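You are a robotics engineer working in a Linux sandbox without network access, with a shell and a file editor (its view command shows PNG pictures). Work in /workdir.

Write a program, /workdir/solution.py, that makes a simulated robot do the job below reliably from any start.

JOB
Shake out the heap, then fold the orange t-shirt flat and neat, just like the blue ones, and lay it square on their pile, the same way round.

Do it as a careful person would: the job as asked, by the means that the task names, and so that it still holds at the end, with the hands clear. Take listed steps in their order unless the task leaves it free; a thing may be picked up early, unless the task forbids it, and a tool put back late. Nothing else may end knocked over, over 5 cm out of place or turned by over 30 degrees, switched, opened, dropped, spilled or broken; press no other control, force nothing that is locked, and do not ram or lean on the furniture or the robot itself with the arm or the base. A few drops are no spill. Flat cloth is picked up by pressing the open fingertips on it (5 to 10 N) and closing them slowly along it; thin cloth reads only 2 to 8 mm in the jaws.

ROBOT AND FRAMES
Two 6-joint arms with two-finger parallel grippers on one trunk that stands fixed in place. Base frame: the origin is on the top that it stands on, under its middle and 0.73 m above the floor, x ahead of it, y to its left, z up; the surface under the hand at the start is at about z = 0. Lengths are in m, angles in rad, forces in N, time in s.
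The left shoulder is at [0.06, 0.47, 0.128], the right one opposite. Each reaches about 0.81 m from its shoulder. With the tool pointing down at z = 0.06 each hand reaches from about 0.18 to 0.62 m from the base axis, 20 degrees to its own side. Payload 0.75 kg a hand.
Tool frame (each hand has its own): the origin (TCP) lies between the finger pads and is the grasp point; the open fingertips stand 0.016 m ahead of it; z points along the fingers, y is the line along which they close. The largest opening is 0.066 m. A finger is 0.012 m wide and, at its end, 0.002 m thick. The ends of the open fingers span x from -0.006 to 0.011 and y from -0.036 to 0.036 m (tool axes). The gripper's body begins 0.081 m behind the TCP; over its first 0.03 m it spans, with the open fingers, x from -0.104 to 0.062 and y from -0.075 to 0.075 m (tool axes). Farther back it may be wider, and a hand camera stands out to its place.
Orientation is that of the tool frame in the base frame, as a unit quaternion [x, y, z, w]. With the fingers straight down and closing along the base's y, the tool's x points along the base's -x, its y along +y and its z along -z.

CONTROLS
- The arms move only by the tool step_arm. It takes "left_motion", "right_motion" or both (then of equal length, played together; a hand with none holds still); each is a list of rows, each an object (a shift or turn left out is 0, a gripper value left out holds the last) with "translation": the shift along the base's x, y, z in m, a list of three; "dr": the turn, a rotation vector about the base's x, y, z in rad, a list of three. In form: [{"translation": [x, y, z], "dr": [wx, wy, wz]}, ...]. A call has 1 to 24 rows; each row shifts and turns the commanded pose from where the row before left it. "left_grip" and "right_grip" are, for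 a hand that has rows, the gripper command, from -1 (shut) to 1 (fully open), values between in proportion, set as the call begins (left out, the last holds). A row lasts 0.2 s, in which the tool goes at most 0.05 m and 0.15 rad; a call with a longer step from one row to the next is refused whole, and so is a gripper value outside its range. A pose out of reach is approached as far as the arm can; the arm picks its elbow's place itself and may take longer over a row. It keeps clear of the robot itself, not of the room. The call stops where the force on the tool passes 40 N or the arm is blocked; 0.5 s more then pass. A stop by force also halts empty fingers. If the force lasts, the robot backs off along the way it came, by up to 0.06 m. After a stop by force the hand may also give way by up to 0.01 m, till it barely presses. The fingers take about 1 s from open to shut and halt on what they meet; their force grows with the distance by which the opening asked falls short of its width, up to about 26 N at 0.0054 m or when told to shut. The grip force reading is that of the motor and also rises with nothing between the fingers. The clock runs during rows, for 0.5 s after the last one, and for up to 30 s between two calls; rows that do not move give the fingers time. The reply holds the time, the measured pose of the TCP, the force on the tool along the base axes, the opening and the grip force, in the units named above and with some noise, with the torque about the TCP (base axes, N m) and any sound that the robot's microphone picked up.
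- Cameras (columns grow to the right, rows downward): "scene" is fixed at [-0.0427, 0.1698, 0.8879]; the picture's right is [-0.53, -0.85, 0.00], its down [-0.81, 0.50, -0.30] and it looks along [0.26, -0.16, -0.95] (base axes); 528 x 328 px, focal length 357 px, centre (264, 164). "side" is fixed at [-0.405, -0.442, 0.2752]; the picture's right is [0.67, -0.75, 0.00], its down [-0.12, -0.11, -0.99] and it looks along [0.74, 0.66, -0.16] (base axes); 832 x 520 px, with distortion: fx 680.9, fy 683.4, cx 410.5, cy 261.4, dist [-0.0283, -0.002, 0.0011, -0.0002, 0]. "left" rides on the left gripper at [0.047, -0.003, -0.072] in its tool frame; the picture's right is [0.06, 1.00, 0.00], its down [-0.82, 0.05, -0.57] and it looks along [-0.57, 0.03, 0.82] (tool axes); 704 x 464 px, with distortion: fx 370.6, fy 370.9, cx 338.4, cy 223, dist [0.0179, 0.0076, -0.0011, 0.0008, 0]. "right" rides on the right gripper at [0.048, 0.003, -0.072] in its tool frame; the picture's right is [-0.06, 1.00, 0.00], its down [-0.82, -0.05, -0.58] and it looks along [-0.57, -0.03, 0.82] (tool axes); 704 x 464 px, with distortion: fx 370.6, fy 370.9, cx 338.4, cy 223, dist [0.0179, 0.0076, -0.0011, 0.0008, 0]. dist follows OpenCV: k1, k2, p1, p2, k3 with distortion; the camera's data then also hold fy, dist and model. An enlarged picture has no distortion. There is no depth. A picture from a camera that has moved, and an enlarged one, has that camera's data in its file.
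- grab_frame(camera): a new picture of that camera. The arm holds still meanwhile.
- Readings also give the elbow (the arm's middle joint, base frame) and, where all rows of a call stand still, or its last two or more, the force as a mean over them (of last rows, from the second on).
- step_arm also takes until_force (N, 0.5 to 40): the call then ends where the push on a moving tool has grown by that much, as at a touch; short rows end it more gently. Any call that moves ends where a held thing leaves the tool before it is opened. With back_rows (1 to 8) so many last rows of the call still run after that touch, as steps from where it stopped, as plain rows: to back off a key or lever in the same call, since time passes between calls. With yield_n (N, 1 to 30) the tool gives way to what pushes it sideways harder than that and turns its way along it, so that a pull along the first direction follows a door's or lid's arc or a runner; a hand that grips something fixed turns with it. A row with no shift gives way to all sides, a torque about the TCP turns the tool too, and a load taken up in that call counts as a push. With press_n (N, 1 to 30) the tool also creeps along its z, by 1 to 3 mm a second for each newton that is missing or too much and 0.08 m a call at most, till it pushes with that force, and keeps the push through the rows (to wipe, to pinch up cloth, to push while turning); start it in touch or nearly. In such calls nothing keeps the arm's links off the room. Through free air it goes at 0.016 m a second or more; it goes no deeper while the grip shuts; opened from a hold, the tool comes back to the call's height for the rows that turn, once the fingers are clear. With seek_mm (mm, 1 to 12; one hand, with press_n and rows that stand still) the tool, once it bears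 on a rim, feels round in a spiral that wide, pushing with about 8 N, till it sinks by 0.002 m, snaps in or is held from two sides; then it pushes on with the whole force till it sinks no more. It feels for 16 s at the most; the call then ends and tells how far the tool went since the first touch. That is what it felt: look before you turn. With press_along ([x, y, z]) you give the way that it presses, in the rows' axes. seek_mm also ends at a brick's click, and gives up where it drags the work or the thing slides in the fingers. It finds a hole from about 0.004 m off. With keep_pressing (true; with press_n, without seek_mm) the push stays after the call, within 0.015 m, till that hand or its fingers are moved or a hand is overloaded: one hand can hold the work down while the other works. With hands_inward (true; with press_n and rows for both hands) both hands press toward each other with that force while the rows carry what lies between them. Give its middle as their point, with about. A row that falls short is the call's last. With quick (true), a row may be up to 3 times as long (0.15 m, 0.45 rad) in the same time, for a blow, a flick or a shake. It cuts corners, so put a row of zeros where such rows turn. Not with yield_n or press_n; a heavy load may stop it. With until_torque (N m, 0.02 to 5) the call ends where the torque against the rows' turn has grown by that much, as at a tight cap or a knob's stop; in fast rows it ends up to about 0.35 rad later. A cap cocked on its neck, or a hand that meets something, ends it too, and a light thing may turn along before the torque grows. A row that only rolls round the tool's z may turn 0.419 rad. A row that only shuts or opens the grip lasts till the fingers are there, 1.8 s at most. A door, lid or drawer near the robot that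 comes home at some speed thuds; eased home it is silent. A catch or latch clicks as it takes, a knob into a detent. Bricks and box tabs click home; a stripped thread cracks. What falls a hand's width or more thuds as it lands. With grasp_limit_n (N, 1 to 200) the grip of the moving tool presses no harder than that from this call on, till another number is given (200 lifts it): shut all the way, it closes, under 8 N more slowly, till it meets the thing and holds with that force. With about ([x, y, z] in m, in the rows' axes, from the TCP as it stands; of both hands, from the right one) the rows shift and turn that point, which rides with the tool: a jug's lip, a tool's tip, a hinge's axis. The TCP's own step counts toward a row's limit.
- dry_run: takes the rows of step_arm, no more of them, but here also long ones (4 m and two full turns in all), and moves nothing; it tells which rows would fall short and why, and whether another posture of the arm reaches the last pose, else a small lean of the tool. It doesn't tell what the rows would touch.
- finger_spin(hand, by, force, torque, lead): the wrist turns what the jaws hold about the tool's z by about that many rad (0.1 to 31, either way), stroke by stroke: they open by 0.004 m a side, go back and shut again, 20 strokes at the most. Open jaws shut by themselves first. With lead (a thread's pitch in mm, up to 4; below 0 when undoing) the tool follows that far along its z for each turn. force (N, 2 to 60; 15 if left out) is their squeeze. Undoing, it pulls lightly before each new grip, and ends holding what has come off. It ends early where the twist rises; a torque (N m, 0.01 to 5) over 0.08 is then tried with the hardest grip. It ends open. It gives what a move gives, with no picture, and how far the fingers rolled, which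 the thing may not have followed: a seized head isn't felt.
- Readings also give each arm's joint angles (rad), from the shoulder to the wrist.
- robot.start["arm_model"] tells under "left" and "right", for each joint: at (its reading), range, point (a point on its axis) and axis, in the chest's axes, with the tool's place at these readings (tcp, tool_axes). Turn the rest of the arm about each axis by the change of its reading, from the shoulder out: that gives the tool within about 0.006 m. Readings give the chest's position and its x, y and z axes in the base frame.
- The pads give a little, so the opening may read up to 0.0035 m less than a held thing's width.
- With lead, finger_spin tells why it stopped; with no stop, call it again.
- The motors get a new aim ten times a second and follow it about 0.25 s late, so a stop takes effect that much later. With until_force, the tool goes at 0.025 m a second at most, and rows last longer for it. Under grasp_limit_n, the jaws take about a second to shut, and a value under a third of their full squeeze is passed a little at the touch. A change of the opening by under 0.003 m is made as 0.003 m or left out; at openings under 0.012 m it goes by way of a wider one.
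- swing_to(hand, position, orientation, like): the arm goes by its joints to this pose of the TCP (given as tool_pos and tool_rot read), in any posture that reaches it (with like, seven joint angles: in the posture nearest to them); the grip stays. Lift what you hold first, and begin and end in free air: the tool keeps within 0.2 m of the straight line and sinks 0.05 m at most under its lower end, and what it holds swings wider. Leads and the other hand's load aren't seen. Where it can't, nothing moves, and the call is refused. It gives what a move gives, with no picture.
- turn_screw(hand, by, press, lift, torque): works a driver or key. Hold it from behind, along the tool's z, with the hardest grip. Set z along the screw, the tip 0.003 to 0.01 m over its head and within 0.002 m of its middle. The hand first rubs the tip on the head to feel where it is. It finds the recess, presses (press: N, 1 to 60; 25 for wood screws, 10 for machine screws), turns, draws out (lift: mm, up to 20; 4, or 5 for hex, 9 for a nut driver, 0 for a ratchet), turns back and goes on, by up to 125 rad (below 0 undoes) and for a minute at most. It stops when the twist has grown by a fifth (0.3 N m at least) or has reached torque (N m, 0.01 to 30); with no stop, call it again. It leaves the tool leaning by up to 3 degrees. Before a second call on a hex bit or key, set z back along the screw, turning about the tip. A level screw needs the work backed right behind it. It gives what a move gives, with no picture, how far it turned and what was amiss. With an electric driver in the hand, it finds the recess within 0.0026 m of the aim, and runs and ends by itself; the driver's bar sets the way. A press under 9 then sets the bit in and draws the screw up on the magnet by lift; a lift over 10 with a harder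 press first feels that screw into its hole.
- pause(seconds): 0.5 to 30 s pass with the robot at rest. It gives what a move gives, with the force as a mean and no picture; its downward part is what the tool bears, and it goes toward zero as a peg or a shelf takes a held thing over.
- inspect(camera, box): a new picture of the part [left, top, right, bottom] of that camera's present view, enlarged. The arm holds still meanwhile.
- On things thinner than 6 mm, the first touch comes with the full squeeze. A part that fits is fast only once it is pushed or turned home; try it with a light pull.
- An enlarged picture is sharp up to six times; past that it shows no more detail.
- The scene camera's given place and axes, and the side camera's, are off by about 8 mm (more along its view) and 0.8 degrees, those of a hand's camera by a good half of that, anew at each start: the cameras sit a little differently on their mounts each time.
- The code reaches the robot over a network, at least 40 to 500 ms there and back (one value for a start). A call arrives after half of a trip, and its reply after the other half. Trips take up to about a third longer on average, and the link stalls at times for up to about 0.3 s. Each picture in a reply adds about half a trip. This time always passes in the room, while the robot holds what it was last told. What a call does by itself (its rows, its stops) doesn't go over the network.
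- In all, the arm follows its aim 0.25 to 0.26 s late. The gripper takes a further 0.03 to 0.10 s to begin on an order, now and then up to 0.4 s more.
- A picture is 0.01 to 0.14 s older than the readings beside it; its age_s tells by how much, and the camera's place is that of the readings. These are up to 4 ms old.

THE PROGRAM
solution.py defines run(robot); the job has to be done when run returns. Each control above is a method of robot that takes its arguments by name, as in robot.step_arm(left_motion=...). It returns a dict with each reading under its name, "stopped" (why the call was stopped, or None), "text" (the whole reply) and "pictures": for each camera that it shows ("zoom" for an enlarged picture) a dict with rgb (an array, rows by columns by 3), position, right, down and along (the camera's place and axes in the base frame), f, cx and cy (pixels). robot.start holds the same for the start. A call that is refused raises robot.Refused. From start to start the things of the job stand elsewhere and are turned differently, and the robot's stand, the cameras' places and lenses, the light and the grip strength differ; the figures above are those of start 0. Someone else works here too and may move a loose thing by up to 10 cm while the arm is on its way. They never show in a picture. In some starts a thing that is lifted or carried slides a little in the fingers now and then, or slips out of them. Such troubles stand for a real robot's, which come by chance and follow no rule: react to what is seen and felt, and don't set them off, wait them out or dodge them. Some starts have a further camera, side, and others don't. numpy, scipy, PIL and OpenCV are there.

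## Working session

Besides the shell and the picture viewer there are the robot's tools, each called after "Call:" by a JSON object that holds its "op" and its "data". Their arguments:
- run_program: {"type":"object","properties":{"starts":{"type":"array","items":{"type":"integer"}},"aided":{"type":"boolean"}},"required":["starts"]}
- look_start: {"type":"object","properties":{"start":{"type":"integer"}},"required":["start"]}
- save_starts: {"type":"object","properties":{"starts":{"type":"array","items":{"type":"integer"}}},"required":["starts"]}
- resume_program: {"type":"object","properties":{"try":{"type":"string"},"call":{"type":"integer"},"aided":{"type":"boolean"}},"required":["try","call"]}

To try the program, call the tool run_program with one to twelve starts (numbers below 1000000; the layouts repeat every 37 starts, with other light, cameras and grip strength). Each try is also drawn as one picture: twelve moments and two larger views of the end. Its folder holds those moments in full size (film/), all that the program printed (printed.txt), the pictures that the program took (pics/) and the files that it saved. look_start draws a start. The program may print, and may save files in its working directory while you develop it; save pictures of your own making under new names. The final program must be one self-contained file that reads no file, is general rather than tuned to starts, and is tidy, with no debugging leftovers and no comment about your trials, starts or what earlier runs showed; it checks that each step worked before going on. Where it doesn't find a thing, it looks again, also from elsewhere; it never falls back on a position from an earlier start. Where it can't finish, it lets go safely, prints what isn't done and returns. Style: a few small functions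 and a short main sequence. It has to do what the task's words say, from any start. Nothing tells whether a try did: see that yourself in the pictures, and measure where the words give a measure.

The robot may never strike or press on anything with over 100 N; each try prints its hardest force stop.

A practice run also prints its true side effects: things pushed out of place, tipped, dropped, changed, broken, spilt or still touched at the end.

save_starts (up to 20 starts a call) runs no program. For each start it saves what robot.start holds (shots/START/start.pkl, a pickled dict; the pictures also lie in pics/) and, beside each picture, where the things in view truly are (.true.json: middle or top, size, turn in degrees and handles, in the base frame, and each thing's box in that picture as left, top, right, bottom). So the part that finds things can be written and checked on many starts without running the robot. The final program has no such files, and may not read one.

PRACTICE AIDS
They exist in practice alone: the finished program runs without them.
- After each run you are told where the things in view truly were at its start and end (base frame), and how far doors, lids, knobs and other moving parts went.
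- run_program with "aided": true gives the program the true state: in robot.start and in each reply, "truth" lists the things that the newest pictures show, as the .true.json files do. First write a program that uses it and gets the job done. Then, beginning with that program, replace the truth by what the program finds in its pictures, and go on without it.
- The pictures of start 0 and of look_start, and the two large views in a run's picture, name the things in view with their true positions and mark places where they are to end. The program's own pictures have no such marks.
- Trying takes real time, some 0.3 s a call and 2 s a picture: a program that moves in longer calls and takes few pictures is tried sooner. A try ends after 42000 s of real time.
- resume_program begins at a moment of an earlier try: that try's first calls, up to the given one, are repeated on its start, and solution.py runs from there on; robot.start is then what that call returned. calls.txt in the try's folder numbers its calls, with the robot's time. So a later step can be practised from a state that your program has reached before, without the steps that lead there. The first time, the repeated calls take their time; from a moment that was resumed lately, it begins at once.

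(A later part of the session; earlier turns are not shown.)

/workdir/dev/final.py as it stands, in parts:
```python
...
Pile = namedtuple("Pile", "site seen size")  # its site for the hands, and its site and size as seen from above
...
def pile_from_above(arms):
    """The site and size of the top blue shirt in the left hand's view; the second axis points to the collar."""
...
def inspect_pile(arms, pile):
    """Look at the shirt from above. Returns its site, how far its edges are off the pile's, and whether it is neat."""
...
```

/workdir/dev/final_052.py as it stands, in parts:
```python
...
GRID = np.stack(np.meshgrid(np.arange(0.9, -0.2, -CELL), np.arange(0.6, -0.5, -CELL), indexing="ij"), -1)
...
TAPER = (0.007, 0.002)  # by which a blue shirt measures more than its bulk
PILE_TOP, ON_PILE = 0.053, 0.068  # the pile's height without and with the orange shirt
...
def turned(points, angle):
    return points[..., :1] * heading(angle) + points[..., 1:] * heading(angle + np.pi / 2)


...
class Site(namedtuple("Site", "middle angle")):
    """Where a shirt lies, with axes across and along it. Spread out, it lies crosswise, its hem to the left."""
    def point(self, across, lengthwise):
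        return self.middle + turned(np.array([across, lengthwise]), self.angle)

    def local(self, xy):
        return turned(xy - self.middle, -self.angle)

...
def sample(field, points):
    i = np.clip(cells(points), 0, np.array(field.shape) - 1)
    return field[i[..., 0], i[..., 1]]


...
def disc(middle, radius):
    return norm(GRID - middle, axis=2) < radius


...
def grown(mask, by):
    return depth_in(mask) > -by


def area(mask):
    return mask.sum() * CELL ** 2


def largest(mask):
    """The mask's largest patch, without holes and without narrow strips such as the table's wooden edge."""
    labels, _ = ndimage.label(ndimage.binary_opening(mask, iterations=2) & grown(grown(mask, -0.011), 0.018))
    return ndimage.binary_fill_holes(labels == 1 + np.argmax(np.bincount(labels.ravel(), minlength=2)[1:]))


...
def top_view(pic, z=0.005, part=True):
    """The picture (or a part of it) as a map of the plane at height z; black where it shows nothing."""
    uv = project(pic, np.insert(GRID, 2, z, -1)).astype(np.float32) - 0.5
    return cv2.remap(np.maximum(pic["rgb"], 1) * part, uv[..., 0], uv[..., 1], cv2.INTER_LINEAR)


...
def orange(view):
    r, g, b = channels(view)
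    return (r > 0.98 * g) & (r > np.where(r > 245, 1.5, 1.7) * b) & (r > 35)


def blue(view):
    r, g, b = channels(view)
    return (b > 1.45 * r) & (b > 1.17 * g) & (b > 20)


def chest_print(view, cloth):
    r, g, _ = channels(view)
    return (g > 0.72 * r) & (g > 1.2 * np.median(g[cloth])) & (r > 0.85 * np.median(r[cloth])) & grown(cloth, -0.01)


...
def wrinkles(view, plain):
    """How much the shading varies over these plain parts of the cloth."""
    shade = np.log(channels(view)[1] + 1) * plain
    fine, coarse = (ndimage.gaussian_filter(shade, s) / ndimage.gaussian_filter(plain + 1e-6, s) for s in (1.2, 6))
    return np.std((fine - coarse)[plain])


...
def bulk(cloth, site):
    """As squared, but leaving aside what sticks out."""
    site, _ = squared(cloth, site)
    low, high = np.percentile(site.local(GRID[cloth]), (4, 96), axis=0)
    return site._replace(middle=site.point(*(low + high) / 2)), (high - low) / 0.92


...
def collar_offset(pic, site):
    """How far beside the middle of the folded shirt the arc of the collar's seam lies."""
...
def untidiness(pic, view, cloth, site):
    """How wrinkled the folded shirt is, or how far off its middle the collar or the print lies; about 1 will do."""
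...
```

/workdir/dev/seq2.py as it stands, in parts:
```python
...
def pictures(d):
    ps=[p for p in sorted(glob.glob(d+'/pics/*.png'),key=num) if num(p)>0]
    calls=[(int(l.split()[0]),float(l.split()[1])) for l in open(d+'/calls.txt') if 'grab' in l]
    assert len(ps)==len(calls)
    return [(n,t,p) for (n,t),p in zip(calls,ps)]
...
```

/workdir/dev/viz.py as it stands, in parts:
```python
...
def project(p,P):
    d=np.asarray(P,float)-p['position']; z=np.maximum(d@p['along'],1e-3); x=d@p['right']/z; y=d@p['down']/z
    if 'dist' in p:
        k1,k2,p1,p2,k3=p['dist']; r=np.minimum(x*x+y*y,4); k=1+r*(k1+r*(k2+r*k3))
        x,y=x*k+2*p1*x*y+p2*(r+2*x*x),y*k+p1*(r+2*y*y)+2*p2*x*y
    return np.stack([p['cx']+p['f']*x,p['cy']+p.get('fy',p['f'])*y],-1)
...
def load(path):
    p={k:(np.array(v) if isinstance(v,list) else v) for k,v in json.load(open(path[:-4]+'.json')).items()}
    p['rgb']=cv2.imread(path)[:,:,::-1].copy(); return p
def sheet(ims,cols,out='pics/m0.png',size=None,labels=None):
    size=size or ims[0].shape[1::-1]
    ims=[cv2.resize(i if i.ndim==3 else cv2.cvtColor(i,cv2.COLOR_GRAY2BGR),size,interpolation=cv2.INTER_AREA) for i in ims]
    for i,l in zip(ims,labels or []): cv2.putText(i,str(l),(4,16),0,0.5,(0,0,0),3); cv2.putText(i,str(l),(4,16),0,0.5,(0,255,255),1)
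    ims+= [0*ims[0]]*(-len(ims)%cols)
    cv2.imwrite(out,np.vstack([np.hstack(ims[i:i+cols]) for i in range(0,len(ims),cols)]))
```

View /workdir/pics/m0.png

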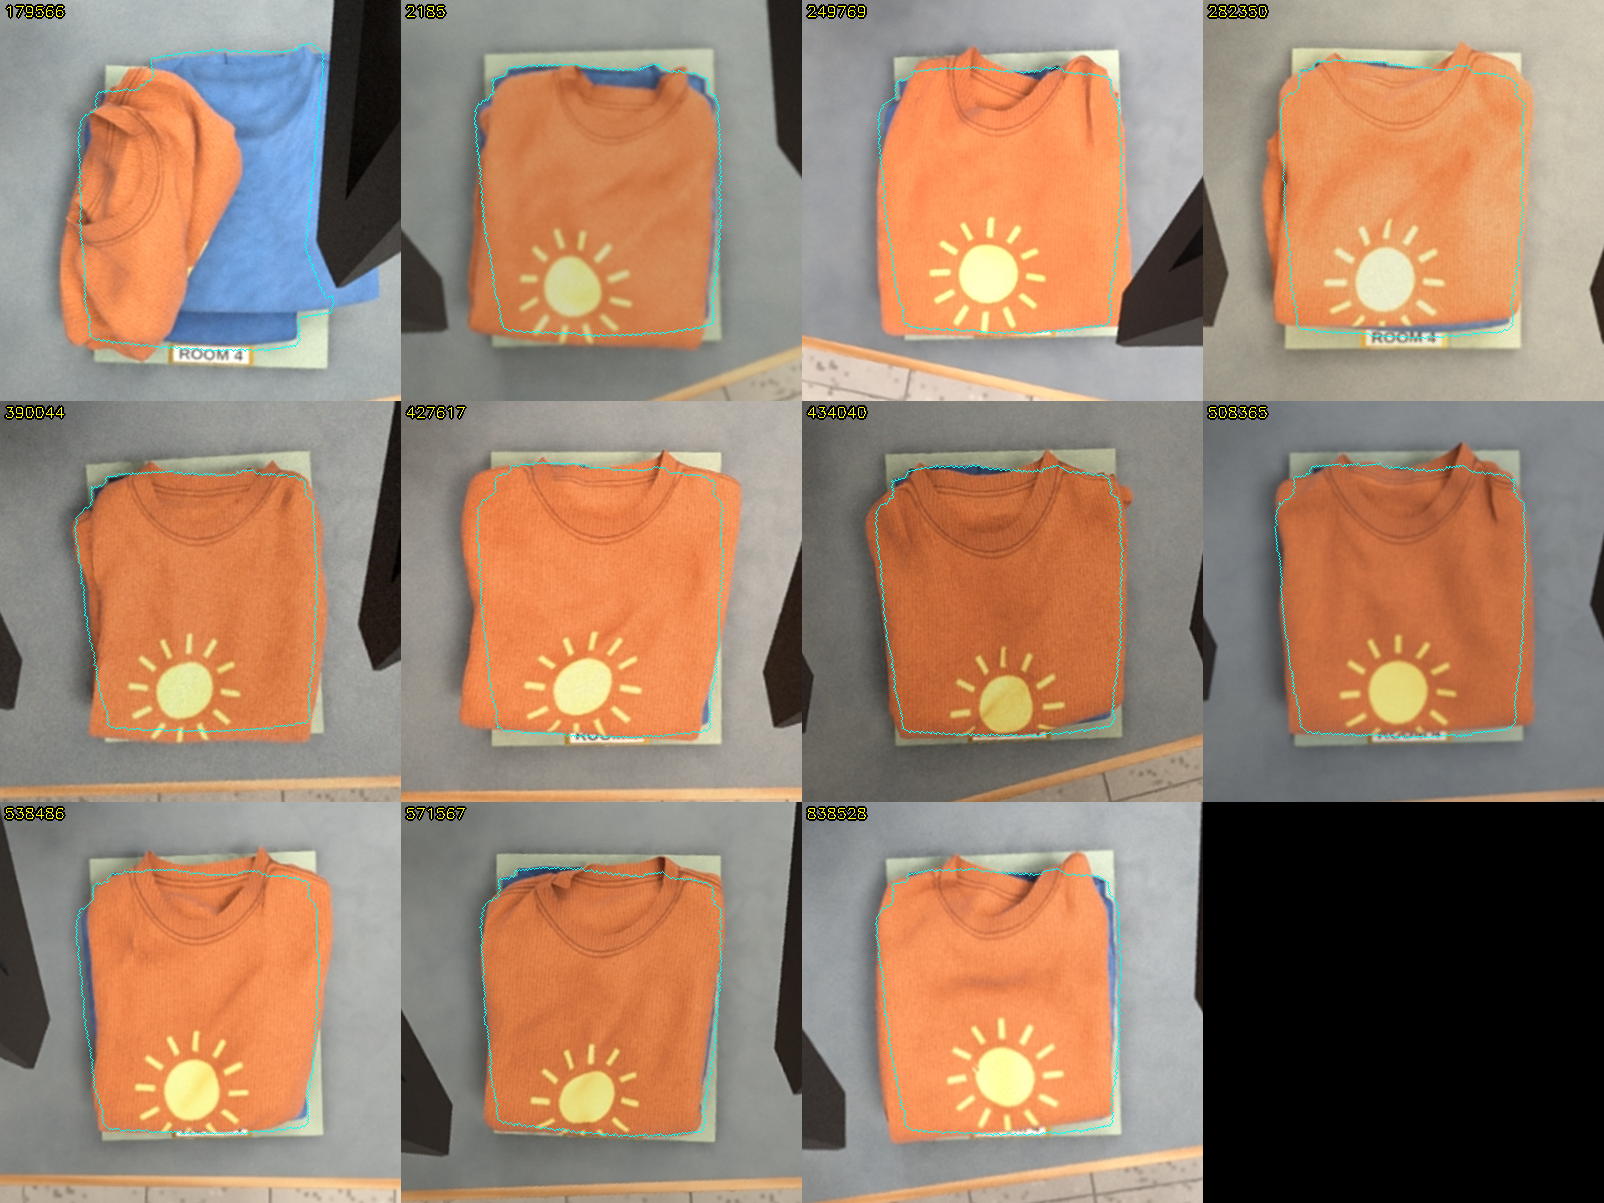

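```bash
cd /workdir && cat > dev/meas3.py <<'EOF'
"""meas3.py RUN: every inspection of the pile"""
import sys,glob; sys.path.insert(0,'/workdir/dev')
import viz,cv2,numpy as np,json
from final_052 import *
num=lambda s:int(s.split('/')[-1].split('_')[0])
ims=[];L=[];W=250
mm=lambda v:np.rint(1000*np.array(v)).astype(int)
for d in sorted(glob.glob(f'/workdir/runs/{sys.argv[1]}_*')):
    top=None
    for p in sorted(glob.glob(d+'/pics/*_left.png'),key=num):
        j=json.load(open(p[:-4]+'.json'))
        if j['position'][2]<0.4 or j['along'][2]>-0.9 or j['position'][0]<0.4: continue
        pic=viz.load(p); t=largest(blue(top_view(pic,PILE_TOP-0.005)))
        if area(t)>0.035: top=t; bs,bsize=bulk(top,Site(GRID[top].mean(0),0.8)); continue
        view=top_view(pic,ON_PILE); cloth=grown(grown(largest(orange(view)),0.06),-0.06)
        if top is None or area(cloth)<0.02: continue
        os_,osize=bulk(cloth,bs)
        ext=lambda m,s,q:np.percentile(s.local(GRID[m]),q,axis=0)
        e=(ext(cloth,bs,(0.3,99.7))-ext(top,bs,(0.3,99.7))).T.ravel()
        stick=np.max(abs(os_.local(GRID[cloth]))-osize/2,0)
        sun=chest_print(view,cloth); places=os_.local(GRID)
        chest=grown(cloth,-0.016)&~grown(sun,0.008)&~disc(os_.point(0,0.11),0.08); sh=grown(cloth,-0.022)&(places[...,1]>0.03)
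        turn=os_.angle-bs.angle; off=max(abs(bs.local(os_.middle))+abs(osize-bsize-TAPER)/2)+0.05*abs(turn)
        name=d.split('start')[-1]+'#%d'%num(p)
        print(name.ljust(11),'edges',mm(e),'mid',mm(bs.local(os_.middle)),'off',mm(off),'size',mm(osize-bsize-TAPER),'turn',round(turn,2),'stick',mm(stick),'fill',round(area(cloth)/osize.prod(),2),'collar',mm(collar_offset(pic,os_)),'wr',mm([wrinkles(view,chest),wrinkles(view,sh)]),'sun',mm(places[sun].mean(0)-(0,-0.068)) if sun.any() else None,'U',round(untidiness(pic,view,cloth,os_),2) if sun.any() else None)
        a,c=np.meshgrid(np.linspace(-0.16,0.16,W),np.linspace(0.16,-0.16,W)); P=bs.middle+turned(np.stack([a,c],-1),bs.angle)
        uv=project(pic,np.insert(P,2,ON_PILE,-1)).astype('f4')-0.5
        im=cv2.remap(pic['rgb'][:,:,::-1].copy(),uv[...,0],uv[...,1],cv2.INTER_CUBIC); m=sample(top,P); im[m&~ndimage.binary_erosion(m)]=(255,255,0)
        ims.append(im); L.append(name)
viz.sheet(ims,8,'/workdir/pics/m1.png',labels=L)
EOF
timeout 200 python3 dev/meas3.py 052 2>&1 | grep -v Warn
```

```text
179566#201  edges [22 24  8  4] mid [17  6] off 32 size [-18  -8] turn 0.13 stick [8 9] fill 1.0 collar 18 wr [49 73] sun [ 0 -7] U 1.31
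179566#210  edges [17 19  8  5] mid [11  7] off 29 size [-19  -8] turn 0.17 stick [6 9] fill 0.99 collar 6 wr [36 66] sun [-5 -4] U 1.19
179566#219  edges [14 14  8  5] mid [7 6] off 27 size [-23  -9] turn 0.17 stick [7 9] fill 0.99 collar 8 wr [33 60] sun [-7 -4] U 1.08
179566#411  edges [ -13 -111  -24   -6] mid [-73 -14] off 149 size [-125    6] turn -0.28 stick [16 15] fill 0.96 collar 14 wr [42 58] sun None U None
179566#562  edges [-11 -64   4 -24] mid [-44  -8] off 95 size [-73 -38] turn -0.3 stick [5 8] fill 0.98 collar 20 wr [62 92] sun None U None
179566#748  edges [ -7 -83 -14 -17] mid [-47 -10] off 99 size [-92 -22] turn -0.12 stick [14 17] fill 0.94 collar 8 wr [36 75] sun None U None
179566#968  edges [-14 -62  14 -22] mid [-44  -3] off 98 size [-74 -50] turn -0.34 stick [11  8] fill 0.99 collar 32 wr [55 63] sun [50 19] U 2.35
179566#1167 edges [-16 -74  -4 -18] mid [-52 -13] off 113 size [-85 -26] turn -0.39 stick [12 10] fill 0.96 collar 20 wr [48 67] sun None U None
2185#180    edges [ 9 26  0  6] mid [15  4] off 23 size [ 3 -5] turn 0.12 stick [ 4 13] fill 1.01 collar 12 wr [21 33] sun [-6  0] U 0.67
2185#189    edges [ 5 22  4  6] mid [11  7] off 17 size [ 0 -7] turn 0.12 stick [ 4 12] fill 1.0 collar 2 wr [30 42] sun [-16   4] U 0.78
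2185#198    edges [ 4 20  4  4] mid [8 7] off 18 size [-3 -8] turn 0.15 stick [ 4 13] fill 1.0 collar 4 wr [34 52] sun [-25   4] U 1.12
2185#386    edges [ -6  -6 -10  -5] mid [-7 -9] off 14 size [-7 -1] turn -0.07 stick [ 3 13] fill 1.0 collar 12 wr [22 28] sun [-12   4] U 0.67
249769#337  edges [ 4 12 12 21] mid [ 6 17] off 21 size [2 2] turn -0.07 stick [ 7 12] fill 1.01 collar 0 wr [28 40] sun [-7  3] U 0.73
249769#345  edges [-3  1 -4 11] mid [-2  1] off 8 size [-2  9] turn 0.03 stick [ 5 11] fill 1.01 collar 4 wr [27 44] sun [-6 -4] U 0.78
249769#580  edges [12 25  2  2] mid [19  1] off 31 size [-9 -3] turn -0.14 stick [ 4 11] fill 1.0 collar 6 wr [18 32] sun [-4 -5] U 0.56
249769#589  edges [ 8 14  2  0] mid [10 -1] off 17 size [-5 -6] turn -0.09 stick [ 4 10] fill 1.01 collar 24 wr [19 33] sun [-8 -5] U 1.33
249769#597  edges [ 7 14  3 -2] mid [ 7 -1] off 10 size [-1 -8] turn -0.06 stick [ 6 10] fill 1.01 collar 34 wr [26 35] sun [-13  -5] U 1.89
249769#941  edges [-12   6   2  11] mid [1 3] off 10 size [ 7 -3] turn 0.11 stick [9 9] fill 1.0 collar 4 wr [21 28] sun [5 1] U 0.55
249769#949  edges [-12   5   3  10] mid [1 3] off 9 size [ 5 -3] turn 0.1 stick [10  9] fill 1.01 collar 0 wr [23 30] sun [5 1] U 0.6
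249769#1204 edges [ 4 12  3 15] mid [8 5] off 10 size [4 4] turn -0.01 stick [ 5 14] fill 0.99 collar 4 wr [20 37] sun [-17   7] U 0.78
249769#1212 edges [-2  6 -3 10] mid [1 1] off 5 size [3 6] turn -0.01 stick [ 7 13] fill 1.0 collar 4 wr [19 39] sun [-13   4] U 0.7
282350#170  edges [ -8  16 -22  -4] mid [ -1 -13] off 19 size [12  0] turn 0.12 stick [ 8 11] fill 1.0 collar 2 wr [31 47] sun [4 1] U 0.84
282350#179  edges [-13   4   4  10] mid [-5  5] off 11 size [11 -3] turn 0.02 stick [ 8 12] fill 1.0 collar 6 wr [29 41] sun [3 6] U 0.76
282350#443  edges [-29   0 -18  -1] mid [-18  -9] off 36 size [25 -6] turn 0.11 stick [ 7 10] fill 0.97 collar 12 wr [26 51] sun [ 9 -7] U 0.9
282350#451  edges [-21   8 -11   2] mid [-8 -5] off 27 size [28 -7] turn 0.1 stick [ 7 12] fill 0.99 collar 16 wr [30 45] sun [10 -7] U 0.89
282350#460  edges [-19  10 -11   3] mid [-6 -5] off 24 size [27 -5] turn 0.08 stick [ 6 11] fill 0.99 collar 18 wr [30 50] sun [11 -8] U 1.0
282350#694  edges [ 8 16  4  6] mid [11  4] off 17 size [-3 -5] turn -0.07 stick [ 3 11] fill 1.0 collar 4 wr [19 26] sun [-5  3] U 0.51
282350#702  edges [4 6 3 3] mid [4 2] off 7 size [-3 -8] turn -0.02 stick [ 3 10] fill 1.0 collar 10 wr [26 34] sun [-8  3] U 0.68
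282350#710  edges [4 6 2 2] mid [3 2] off 6 size [-2 -8] turn -0.01 stick [3 9] fill 1.0 collar 10 wr [28 35] sun [-8  3] U 0.74
282350#981  edges [-15   5  10   7] mid [-5  8] off 14 size [ 12 -11] turn 0.0 stick [ 7 13] fill 1.0 collar 0 wr [32 24] sun [-13   1] U 0.85
390044#336  edges [-2  6 -9  3] mid [ 2 -4] off 10 size [-1  9] turn 0.03 stick [11  9] fill 1.0 collar 2 wr [22 29] sun [-19   0] U 0.84
427617#284  edges [-2 11 -2 13] mid [4 6] off 13 size [6 4] turn 0.1 stick [ 8 10] fill 1.01 collar 2 wr [23 31] sun [-14  -4] U 0.64
427617#293  edges [-2 11 -3 13] mid [4 5] off 12 size [7 4] turn 0.09 stick [ 7 10] fill 1.0 collar 2 wr [28 30] sun [-14  -5] U 0.73
427617#301  edges [-2 11 -4 12] mid [3 5] off 12 size [7 3] turn 0.1 stick [7 8] fill 1.0 collar 2 wr [22 30] sun [-14  -5] U 0.65
427617#533  edges [ 0  1 -6  1] mid [ 0 -4] off 8 size [-2  5] turn -0.03 stick [ 5 10] fill 1.0 collar 8 wr [19 31] sun [-11  -8] U 0.56
427617#542  edges [-1  1 -4  2] mid [-1 -3] off 5 size [-2  4] turn -0.02 stick [ 4 11] fill 1.01 collar 8 wr [16 29] sun [-13  -5] U 0.6
427617#718  edges [1 6 0 4] mid [2 1] off 3 size [2 2] turn 0.0 stick [ 4 10] fill 1.0 collar 10 wr [24 43] sun [-19 -10] U 0.92
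427617#870  edges [-9 10 -4  8] mid [-1  1] off 10 size [11  7] turn -0.05 stick [10 12] fill 1.01 collar 22 wr [30 32] sun [-11  -5] U 1.22
427617#1105 edges [-17   7  -2   4] mid [-9  2] off 17 size [12  4] turn -0.04 stick [ 9 11] fill 1.0 collar 2 wr [24 29] sun [-8 -5] U 0.63
427617#1113 edges [-15  14  -1   3] mid [-5  2] off 15 size [16  2] turn -0.04 stick [ 9 11] fill 1.0 collar 2 wr [17 27] sun [-7 -4] U 0.49
434040#297  edges [-8  5 -2  4] mid [0 0] off 5 size [ 4 -4] turn 0.06 stick [10 12] fill 1.01 collar 8 wr [17 40] sun [ -2 -14] U 0.72
508365#411  edges [ 2  3 -3 -9] mid [ 1 -9] off 18 size [ -1 -15] turn 0.02 stick [ 5 13] fill 1.0 collar 18 wr [25 56] sun [-13   5] U 1.01
508365#637  edges [1 6 3 9] mid [2 3] off 5 size [2 0] turn 0.04 stick [ 3 12] fill 1.0 collar 2 wr [27 42] sun [-10  -9] U 0.75
538486#331  edges [19 22  8 11] mid [20  7] off 21 size [ 1 -2] turn -0.01 stick [ 3 13] fill 1.01 collar 2 wr [15 32] sun [-5 -1] U 0.57
538486#339  edges [ 4 11  5  7] mid [6 4] off 9 size [ 2 -2] turn 0.05 stick [ 4 10] fill 1.01 collar 4 wr [17 39] sun [-7 -2] U 0.69
538486#510  edges [-11  -8  -1  -1] mid [-12  -2] off 17 size [-5 -3] turn -0.05 stick [ 7 11] fill 1.01 collar 12 wr [21 30] sun [-10  -7] U 0.67
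538486#519  edges [-3  4  5  1] mid [-3  2] off 8 size [-1 -7] turn -0.06 stick [ 6 12] fill 1.0 collar 10 wr [22 27] sun [-8 -4] U 0.58
538486#752  edges [ 8 15  6 10] mid [11  6] off 13 size [2 0] turn 0.02 stick [5 8] fill 1.01 collar 8 wr [20 33] sun [-14  -2] U 0.63
538486#760  edges [3 8 4 9] mid [2 5] off 10 size [-1  1] turn 0.09 stick [4 7] fill 1.01 collar 8 wr [20 43] sun [-18  -2] U 0.81
538486#769  edges [2 8 3 8] mid [2 4] off 9 size [-2  1] turn 0.09 stick [4 8] fill 1.0 collar 6 wr [23 59] sun [-17  -2] U 1.05
538486#945  edges [10 10  1 12] mid [6 6] off 11 size [-8  6] turn -0.02 stick [ 8 11] fill 1.0 collar 10 wr [19 37] sun [-12  -8] U 0.67
571567#270  edges [ 1 -5  5 15] mid [-1 10] off 17 size [-21   1] turn -0.09 stick [ 6 14] fill 1.0 collar 14 wr [18 24] sun [-14   6] U 0.78
571567#949  edges [ 0  2 -1  6] mid [-2  1] off 8 size [-8  5] turn -0.04 stick [ 8 11] fill 1.0 collar 0 wr [19 31] sun [ -7 -11] U 0.55
838528#181  edges [ 6 13 12 17] mid [ 9 14] off 17 size [1 1] turn -0.06 stick [3 8] fill 1.01 collar 0 wr [17 22] sun [-20   4] U 0.93
838528#513  edges [-2 -8 -3  8] mid [-8  2] off 15 size [-9  1] turn 0.05 stick [ 3 11] fill 1.01 collar 4 wr [24 34] sun [7 5] U 0.63
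```

```bash
cd /workdir && cat > dev/replay_pile.py <<'EOF'
"""replay_pile.py MODULE RUN: the program's own pile_from_above / inspect_pile on the recorded survey pictures"""
import sys,glob,importlib; sys.path.insert(0,'/workdir/dev')
import viz,numpy as np,json
F=importlib.import_module(sys.argv[1])
num=lambda s:int(s.split('/')[-1].split('_')[0])
mm=lambda v:np.rint(1000*np.array(v)).astype(int)
class A:
    now={'time_s':500}
    def go(s,*a,**k): pass
    def parked(s,h): return None
for d in sorted(glob.glob(f'/workdir/runs/{sys.argv[2]}_*')):
    pile=None; out=[]
    for p in sorted(glob.glob(d+'/pics/*_left.png'),key=num):
        j=json.load(open(p[:-4]+'.json'))
        if j['position'][2]<0.4 or j['along'][2]>-0.9 or j['position'][0]<0.35: continue
        pic=viz.load(p); F.survey=lambda arms,xy:pic
        t=F.largest(F.blue(F.top_view(pic,F.PILE_TOP-0.005)))
        if F.area(t)>0.035:
            try: seen,size=F.pile_from_above(A())
            except F.Setback: continue
            pile=F.Pile(seen,seen,size); out=[f'#{num(p)} pile at {mm(seen.middle)} {np.degrees(seen.angle):.0f} deg size {mm(size)}']
            continue
        if pile is None: continue
        try:
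            s,off,neat=F.inspect_pile(A(),pile); r=f'off {min(off,9)*1000:.0f} turn {s.angle-pile.seen.angle:.2f} neat {neat}'
        except F.Setback as e: r=str(e)
        print(d.split('start')[-1].ljust(7),out[0].ljust(52),f'#{num(p)}',r)
EOF
timeout 250 python3 dev/replay_pile.py final_052 052 2>&1 | grep -v Warn; ls -l --time-style=full-iso keep | tail -22; cat dev/keep; for r in 044 045 046 047 048 049 050 051 052; do echo -n "$r: "; for d in runs/${r}_*; do tail -1 $d/calls.txt | grep -oE '[0-9]+(\.[0-9]+)? s' | head -1 | tr '\n' ' '; done; echo; done
```

```text
167878  #858 pile at [429 108] 54 deg size [230 200]         #1071 the shirt does not lie face up on the pile
179566  #140 pile at [562 238] 34 deg size [206 229]         #201 off 32 turn 0.13 neat False
179566  #140 pile at [562 238] 34 deg size [206 229]         #210 off 29 turn 0.17 neat False
179566  #140 pile at [562 238] 34 deg size [206 229]         #219 off 27 turn 0.17 neat False
179566  #341 pile at [567 258] 127 deg size [256 239]        #411 the shirt does not lie face up on the pile
179566  #506 pile at [541 243] 124 deg size [197 251]        #562 the shirt does not lie face up on the pile
179566  #685 pile at [543 245] 124 deg size [204 251]        #748 the shirt does not lie face up on the pile
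179566  #911 pile at [544 246] 124 deg size [204 251]        #968 the shirt does not lie face up on the pile
179566  #1110 pile at [543 245] 126 deg size [204 250]       #1167 the shirt does not lie face up on the pile
2185    #125 pile at [551 265] 27 deg size [203 225]         #180 off 23 turn 0.12 neat True
2185    #125 pile at [551 265] 27 deg size [203 225]         #189 off 17 turn 0.12 neat True
2185    #125 pile at [551 265] 27 deg size [203 225]         #198 off 18 turn 0.15 neat False
2185    #334 pile at [551 265] 25 deg size [204 225]         #386 off 14 turn -0.07 neat True
249769  #286 pile at [502 195] 57 deg size [226 196]         #337 off 33 turn -0.07 neat False
249769  #286 pile at [502 195] 57 deg size [226 196]         #345 off 20 turn 0.03 neat False
249769  #534 pile at [502 195] 57 deg size [226 196]         #580 off 43 turn -0.13 neat False
249769  #534 pile at [502 195] 57 deg size [226 196]         #589 off 29 turn -0.08 neat False
249769  #534 pile at [502 195] 57 deg size [226 196]         #597 off 23 turn -0.06 neat False
249769  #894 pile at [502 194] 57 deg size [226 196]         #941 off 18 turn 0.10 neat False
249769  #894 pile at [502 194] 57 deg size [226 196]         #949 off 19 turn 0.10 neat False
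249769  #1148 pile at [502 194] 57 deg size [226 196]        #1204 off 20 turn -0.01 neat False
249769  #1148 pile at [502 194] 57 deg size [226 196]        #1212 off 17 turn -0.01 neat False
282350  #115 pile at [563 231] 48 deg size [232 198]         #170 off 32 turn 0.11 neat False
282350  #115 pile at [563 231] 48 deg size [232 198]         #179 off 18 turn 0.02 neat False
282350  #389 pile at [563 231] 46 deg size [232 199]         #443 off 25 turn 0.11 neat False
282350  #389 pile at [563 231] 46 deg size [232 199]         #451 off 20 turn 0.10 neat False
282350  #389 pile at [563 231] 46 deg size [232 199]         #460 off 21 turn 0.08 neat False
282350  #636 pile at [564 231] 46 deg size [233 198]         #694 off 31 turn -0.07 neat False
282350  #636 pile at [564 231] 46 deg size [233 198]         #702 off 21 turn -0.02 neat False
282350  #636 pile at [564 231] 46 deg size [233 198]         #710 off 19 turn -0.01 neat False
282350  #921 pile at [564 231] 48 deg size [233 199]         #981 off 18 turn 0.00 neat True
390044  #291 pile at [547 266] 42 deg size [199 217]         #336 off 10 turn 0.03 neat True
427617  #238 pile at [553 233] 47 deg size [231 199]         #284 off 26 turn 0.10 neat False
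427617  #238 pile at [553 233] 47 deg size [231 199]         #293 off 25 turn 0.09 neat False
427617  #238 pile at [553 233] 47 deg size [231 199]         #301 off 25 turn 0.10 neat False
427617  #487 pile at [553 233] 47 deg size [232 199]         #533 off 22 turn -0.03 neat False
427617  #487 pile at [553 233] 47 deg size [232 199]         #542 off 20 turn -0.03 neat False
427617  #672 pile at [553 233] 46 deg size [232 199]         #718 off 16 turn 0.00 neat False
427617  #816 pile at [553 233] 45 deg size [205 227]         #870 off 10 turn -0.05 neat False
427617  #1056 pile at [553 233] 46 deg size [232 199]        #1105 off 19 turn -0.04 neat False
427617  #1056 pile at [553 233] 46 deg size [232 199]        #1113 off 19 turn -0.04 neat False
434040  #236 pile at [486 183] 30 deg size [204 225]         #297 off 5 turn 0.06 neat True
508365  #351 pile at [538 253] 40 deg size [206 227]         #411 off 18 turn 0.02 neat False
508365  #585 pile at [538 253] 40 deg size [207 227]         #637 off 5 turn 0.04 neat True
538486  #281 pile at [500 209] 46 deg size [225 195]         #331 off 32 turn -0.01 neat False
538486  #281 pile at [500 209] 46 deg size [225 195]         #339 off 20 turn 0.05 neat False
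538486  #461 pile at [500 208] 47 deg size [225 195]         #510 off 30 turn -0.06 neat False
538486  #461 pile at [500 208] 47 deg size [225 195]         #519 off 19 turn -0.06 neat False
538486  #708 pile at [500 208] 45 deg size [224 195]         #752 off 23 turn 0.02 neat False
538486  #708 pile at [500 208] 45 deg size [224 195]         #760 off 22 turn 0.09 neat False
538486  #708 pile at [500 208] 45 deg size [224 195]         #769 off 20 turn 0.06 neat False
538486  #896 pile at [499 208] 45 deg size [200 219]         #945 off 11 turn -0.02 neat True
571567  #200 pile at [571 266] 36 deg size [200 220]         #270 off 17 turn -0.09 neat False
571567  #894 pile at [572 266] 38 deg size [200 220]         #949 off 8 turn -0.04 neat True
838528  #122 pile at [568 270] 36 deg size [201 221]         #181 off 17 turn -0.06 neat False
838528  #453 pile at [568 270] 34 deg size [202 221]         #513 off 15 turn 0.05 neat True
drwxr-xr-x 2 agent agent  4096 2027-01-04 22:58:10.447781019 +0000 051_start193409
drwxr-xr-x 2 agent agent 16384 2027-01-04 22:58:10.934795877 +0000 051_start339146
drwxr-xr-x 2 agent agent  4096 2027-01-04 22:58:11.203036289 +0000 051_start419131
drwxr-xr-x 2 agent agent  4096 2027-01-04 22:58:11.406382465 +0000 051_start426810
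drwxr-xr-x 2 agent agent  4096 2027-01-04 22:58:11.656445814 +0000 051_start487593
drwxr-xr-x 2 agent agent 20480 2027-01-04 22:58:12.148912496 +0000 051_start657118
drwxr-xr-x 2 agent agent  4096 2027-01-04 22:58:12.341897114 +0000 051_start688015
drwxr-xr-x 2 agent agent 12288 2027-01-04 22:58:12.574284330 +0000 051_start84446
drwxr-xr-x 2 agent agent 20480 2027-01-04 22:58:13.220497082 +0000 051_start846031
drwxr-xr-x 2 agent agent  4096 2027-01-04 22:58:13.394055236 +0000 051_start973076
drwxr-xr-x 2 agent agent 20480 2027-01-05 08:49:35.837606850 +0000 052_start167878
drwxr-xr-x 2 agent agent 20480 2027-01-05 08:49:36.286591591 +0000 052_start179566
drwxr-xr-x 2 agent agent 12288 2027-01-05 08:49:36.540371292 +0000 052_start2185
drwxr-xr-x 2 agent agent 24576 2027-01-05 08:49:37.006938026 +0000 052_start249769
drwxr-xr-x 2 agent agent 20480 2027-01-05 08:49:37.546584952 +0000 052_start282350
drwxr-xr-x 2 agent agent 12288 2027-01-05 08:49:37.786768564 +0000 052_start390044
drwxr-xr-x 2 agent agent 20480 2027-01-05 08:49:38.327671011 +0000 052_start427617
drwxr-xr-x 2 agent agent  4096 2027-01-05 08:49:38.522329900 +0000 052_start434040
drwxr-xr-x 2 agent agent 12288 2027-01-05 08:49:38.936090646 +0000 052_start508365
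drwxr-xr-x 2 agent agent 20480 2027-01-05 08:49:39.399285037 +0000 052_start538486
drwxr-xr-x 2 agent agent 20480 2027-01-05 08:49:39.984862906 +0000 052_start571567
drwxr-xr-x 2 agent agent 12288 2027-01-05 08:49:40.298087520 +0000 052_start838528
#!/bin/bash
# keep RUN: copy a run's scene and hand pictures to a place that survives
cd /workdir; for d in runs/$1*; do k=keep/$(basename $d); mkdir -p $k; cp -n $d/pics/* $k/ 2>/dev/null; done; du -sh keep
044: 200.4 s 364.7 s 197.8 s 217.3 s 355.6 s 217.9 s 197.8 s 227.6 s 276.8 s 578.4 s 194.0 s 372.2 s 
045: 482.1 s 643.3 s 611.7 s 401.6 s 486.1 s 527.6 s 484.9 s 517.0 s 450.0 s 569.5 s 1614.4 s 482.3 s 
046: 316.1 s 294.3 s 271.6 s 426.7 s 412.2 s 392.8 s 292.9 s 371.1 s 504.4 s 529.9 s 337.6 s 364.6 s 
047: 509.2 s 404.2 s 368.9 s 476.4 s 438.7 s 266.9 s 274.2 s 526.6 s 470.9 s 517.2 s 434.6 s 400.9 s 
048: 357.6 s 330.3 s 340.3 s 338.5 s 349.2 s 425.7 s 385.3 s 351.9 s 366.2 s 281.6 s 255.4 s 275.4 s 
049: 603.4 s 612.1 s 794.9 s 703.6 s 678.6 s 746.7 s 656.5 s 662.0 s 613.1 s 602.1 s 771.7 s 633.1 s 
050: 488.5 s 619.0 s 493.2 s 484.8 s 671.7 s 560.9 s 654.1 s 654.5 s 577.0 s 649.9 s 493.8 s 592.5 s 
051: 1210.9 s 782.0 s 405.3 s 1179.7 s 499.7 s 468.2 s 711.3 s 1373.2 s 461.7 s 605.8 s 1688.4 s 361.1 s 
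052: 2338.9 s 1953.7 s 627.3 s 2408.7 s 1660.3 s 641.3 s 1980.0 s 481.6 s 1260.9 s 1669.3 s 1943.5 s 833.6 s 
```

View /workdir/runs/052_start179566/film.png

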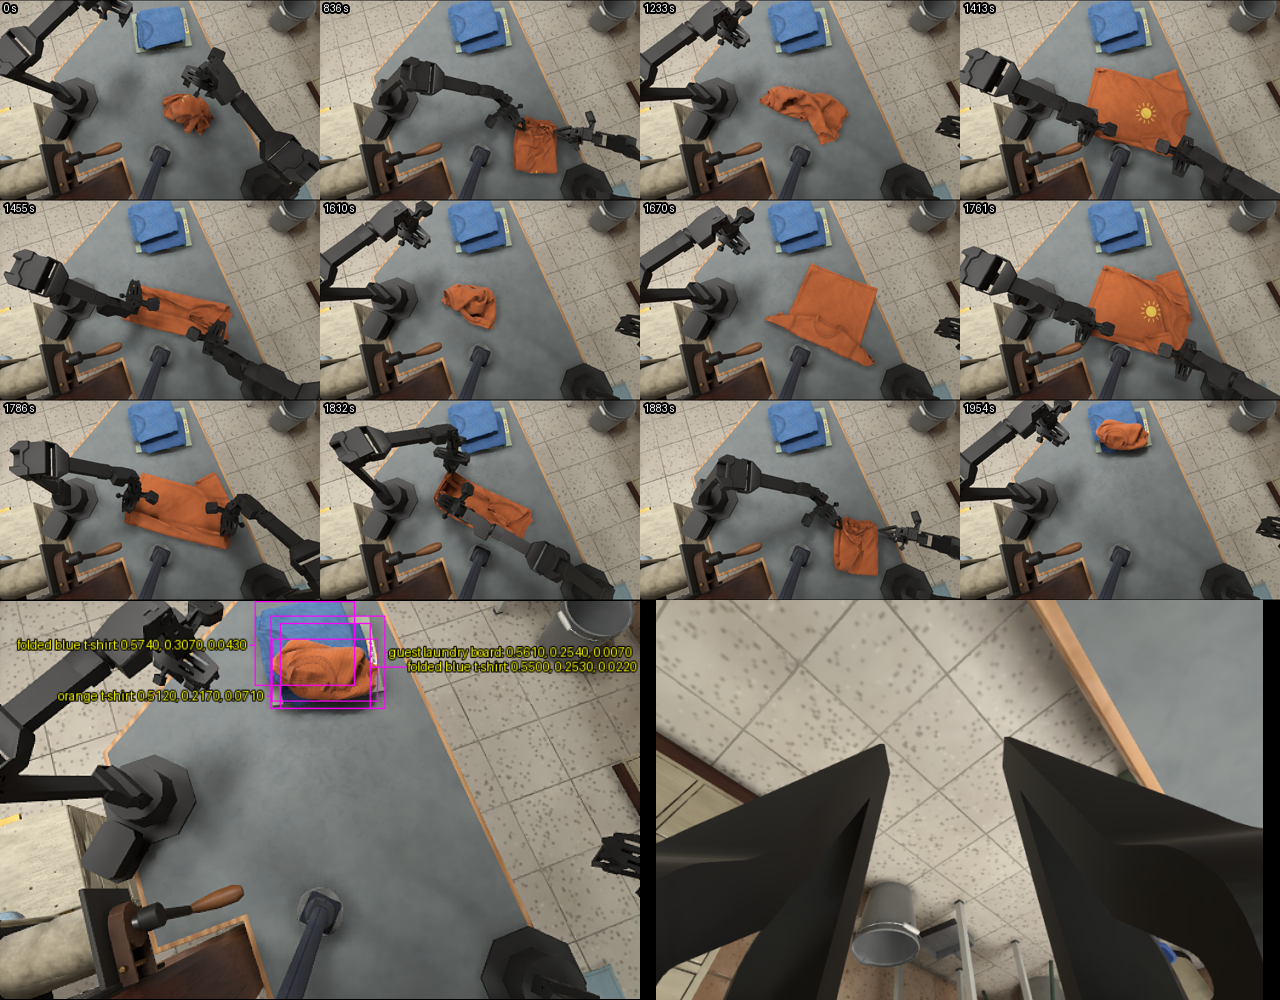

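```bash
cd /workdir && cat dev/seq2.py; head -5 runs/052_start179566/calls.txt; grep -n -i -E "stop|block|short" runs/052_start179566/calls.txt | head -40; ls runs/052_start179566; ls runs/052_start179566/pics | wc -l
```

```text
"""seq2.py DIR t0 t1 [cols W]: scene pictures of an unlogged run as maps"""
import sys,glob; sys.path.insert(0,'/workdir/dev')
import viz,cv2,numpy as np
num=lambda s:int(s.split('/')[-1].split('_')[0])
def pictures(d):
    ps=[p for p in sorted(glob.glob(d+'/pics/*.png'),key=num) if num(p)>0]
    calls=[(int(l.split()[0]),float(l.split()[1])) for l in open(d+'/calls.txt') if 'grab' in l]
    assert len(ps)==len(calls)
    return [(n,t,p) for (n,t),p in zip(calls,ps)]
if __name__=='__main__':
    d='/workdir/runs/'+sys.argv[1]; t0,t1=map(float,sys.argv[2:4]); cols,W=map(int,sys.argv[4:6]) if len(sys.argv)>4 else (10,196)
    ims=[];L=[]
    for n,t,p in pictures(d):
        if 'scene' in p and t0<=t<=t1: ims.append(viz.top(viz.load(p),x=(0.62,-0.05),y=(0.42,-0.42),res=0.003)); L.append(f'{n} {t:.0f}s')
    viz.sheet(ims,cols,'/workdir/pics/m0.png',size=(W,int(W*0.8)),labels=L); print(len(ims))
1 2.8 s step_arm
2 2.8 s grab_frame
3 3.2 s grab_frame
4 3.3 s grab_frame
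5 3.5 s grab_frame
calls.txt
film
film.png
pics
printed.txt
solution.py
556
```

```bash
cd /workdir && cat > /tmp/a.py <<'EOF'
import sys; sys.path.insert(0,'/workdir/dev')
import viz,cv2,numpy as np
from seq2 import pictures,num
P=pictures('/workdir/runs/052_start179566')
ims=[];L=[]
for n,t,p in P:
    k=num(p)
    if k in (140,201,210,219,341,411,506,685) or 219<k<245 or 330<k<345 or 411<k<425:
        ims.append(cv2.resize(cv2.imread(p),(400,260))); L.append(f'{k} c{n} {t:.0f}s')
print(L)
viz.sheet(ims,5,'/workdir/pics/m0.png',labels=L)
EOF
python3 /tmp/a.py; python3 - <<'EOF'
import glob
for r in ('051','052'):
    print(r,sum(float(open(d+'/calls.txt').readlines()[-1].split()[1]) for d in glob.glob(f'/workdir/runs/{r}_*')))
EOF
cd /workdir; for r in 036 037 038 039 040 041 042 043 044 045 046 047 048 049 050 051; do d=$(ls -d keep/${r}_* 2>/dev/null| head -1); echo -n "$r $(stat -c %y $d 2>/dev/null | cut -c1-19) n=$(ls -d runs/${r}_* | wc -l) : "; for d in runs/${r}_*; do tail -1 $d/calls.txt | awk '{printf "%d ", $2}'; done; echo; done
```

```text
['140 c118 202s', '201 c175 300s', '210 c183 314s', '219 c191 327s', '222 c194 332s', '224 c196 335s', '226 c198 338s', '228 c200 340s', '230 c202 343s', '232 c204 346s', '243 c214 369s', '332 c301 519s', '337 c306 529s', '339 c308 530s', '341 c310 531s', '343 c312 534s', '411 c379 641s', '415 c382 646s', '416 c383 646s', '417 c384 646s', '506 c473 795s', '685 c651 1102s']
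051 9747.3
052 17799.1
036  n=1 : 200 
037  n=1 : 200 
038  n=1 : 182 
039  n=1 : 222 
040 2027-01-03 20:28:36 n=12 : 217 216 218 218 215 215 215 215 216 216 217 215 
041 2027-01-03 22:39:27 n=12 : 380 320 345 381 1039 296 342 381 382 275 380 402 
042 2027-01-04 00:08:17 n=12 : 300 332 306 283 420 226 300 384 301 280 375 300 
043 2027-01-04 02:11:10 n=12 : 128 370 297 370 370 434 370 411 372 367 371 470 
044 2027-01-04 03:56:37 n=12 : 200 364 197 217 355 217 197 227 276 578 194 372 
045 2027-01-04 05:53:45 n=12 : 482 643 611 401 486 527 484 517 450 569 1614 482 
046 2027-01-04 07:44:13 n=12 : 316 294 271 426 412 392 292 371 504 529 337 364 
047 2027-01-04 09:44:19 n=12 : 509 404 368 476 438 266 274 526 470 517 434 400 
048 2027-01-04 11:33:17 n=12 : 357 330 340 338 349 425 385 351 366 281 255 275 
049 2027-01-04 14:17:30 n=12 : 603 612 794 703 678 746 656 662 613 602 771 633 
050 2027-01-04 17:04:22 n=12 : 488 619 493 484 671 560 654 654 577 649 493 592 
051 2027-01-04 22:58:09 n=12 : 1210 782 405 1179 499 468 711 1373 461 605 1688 361 
```

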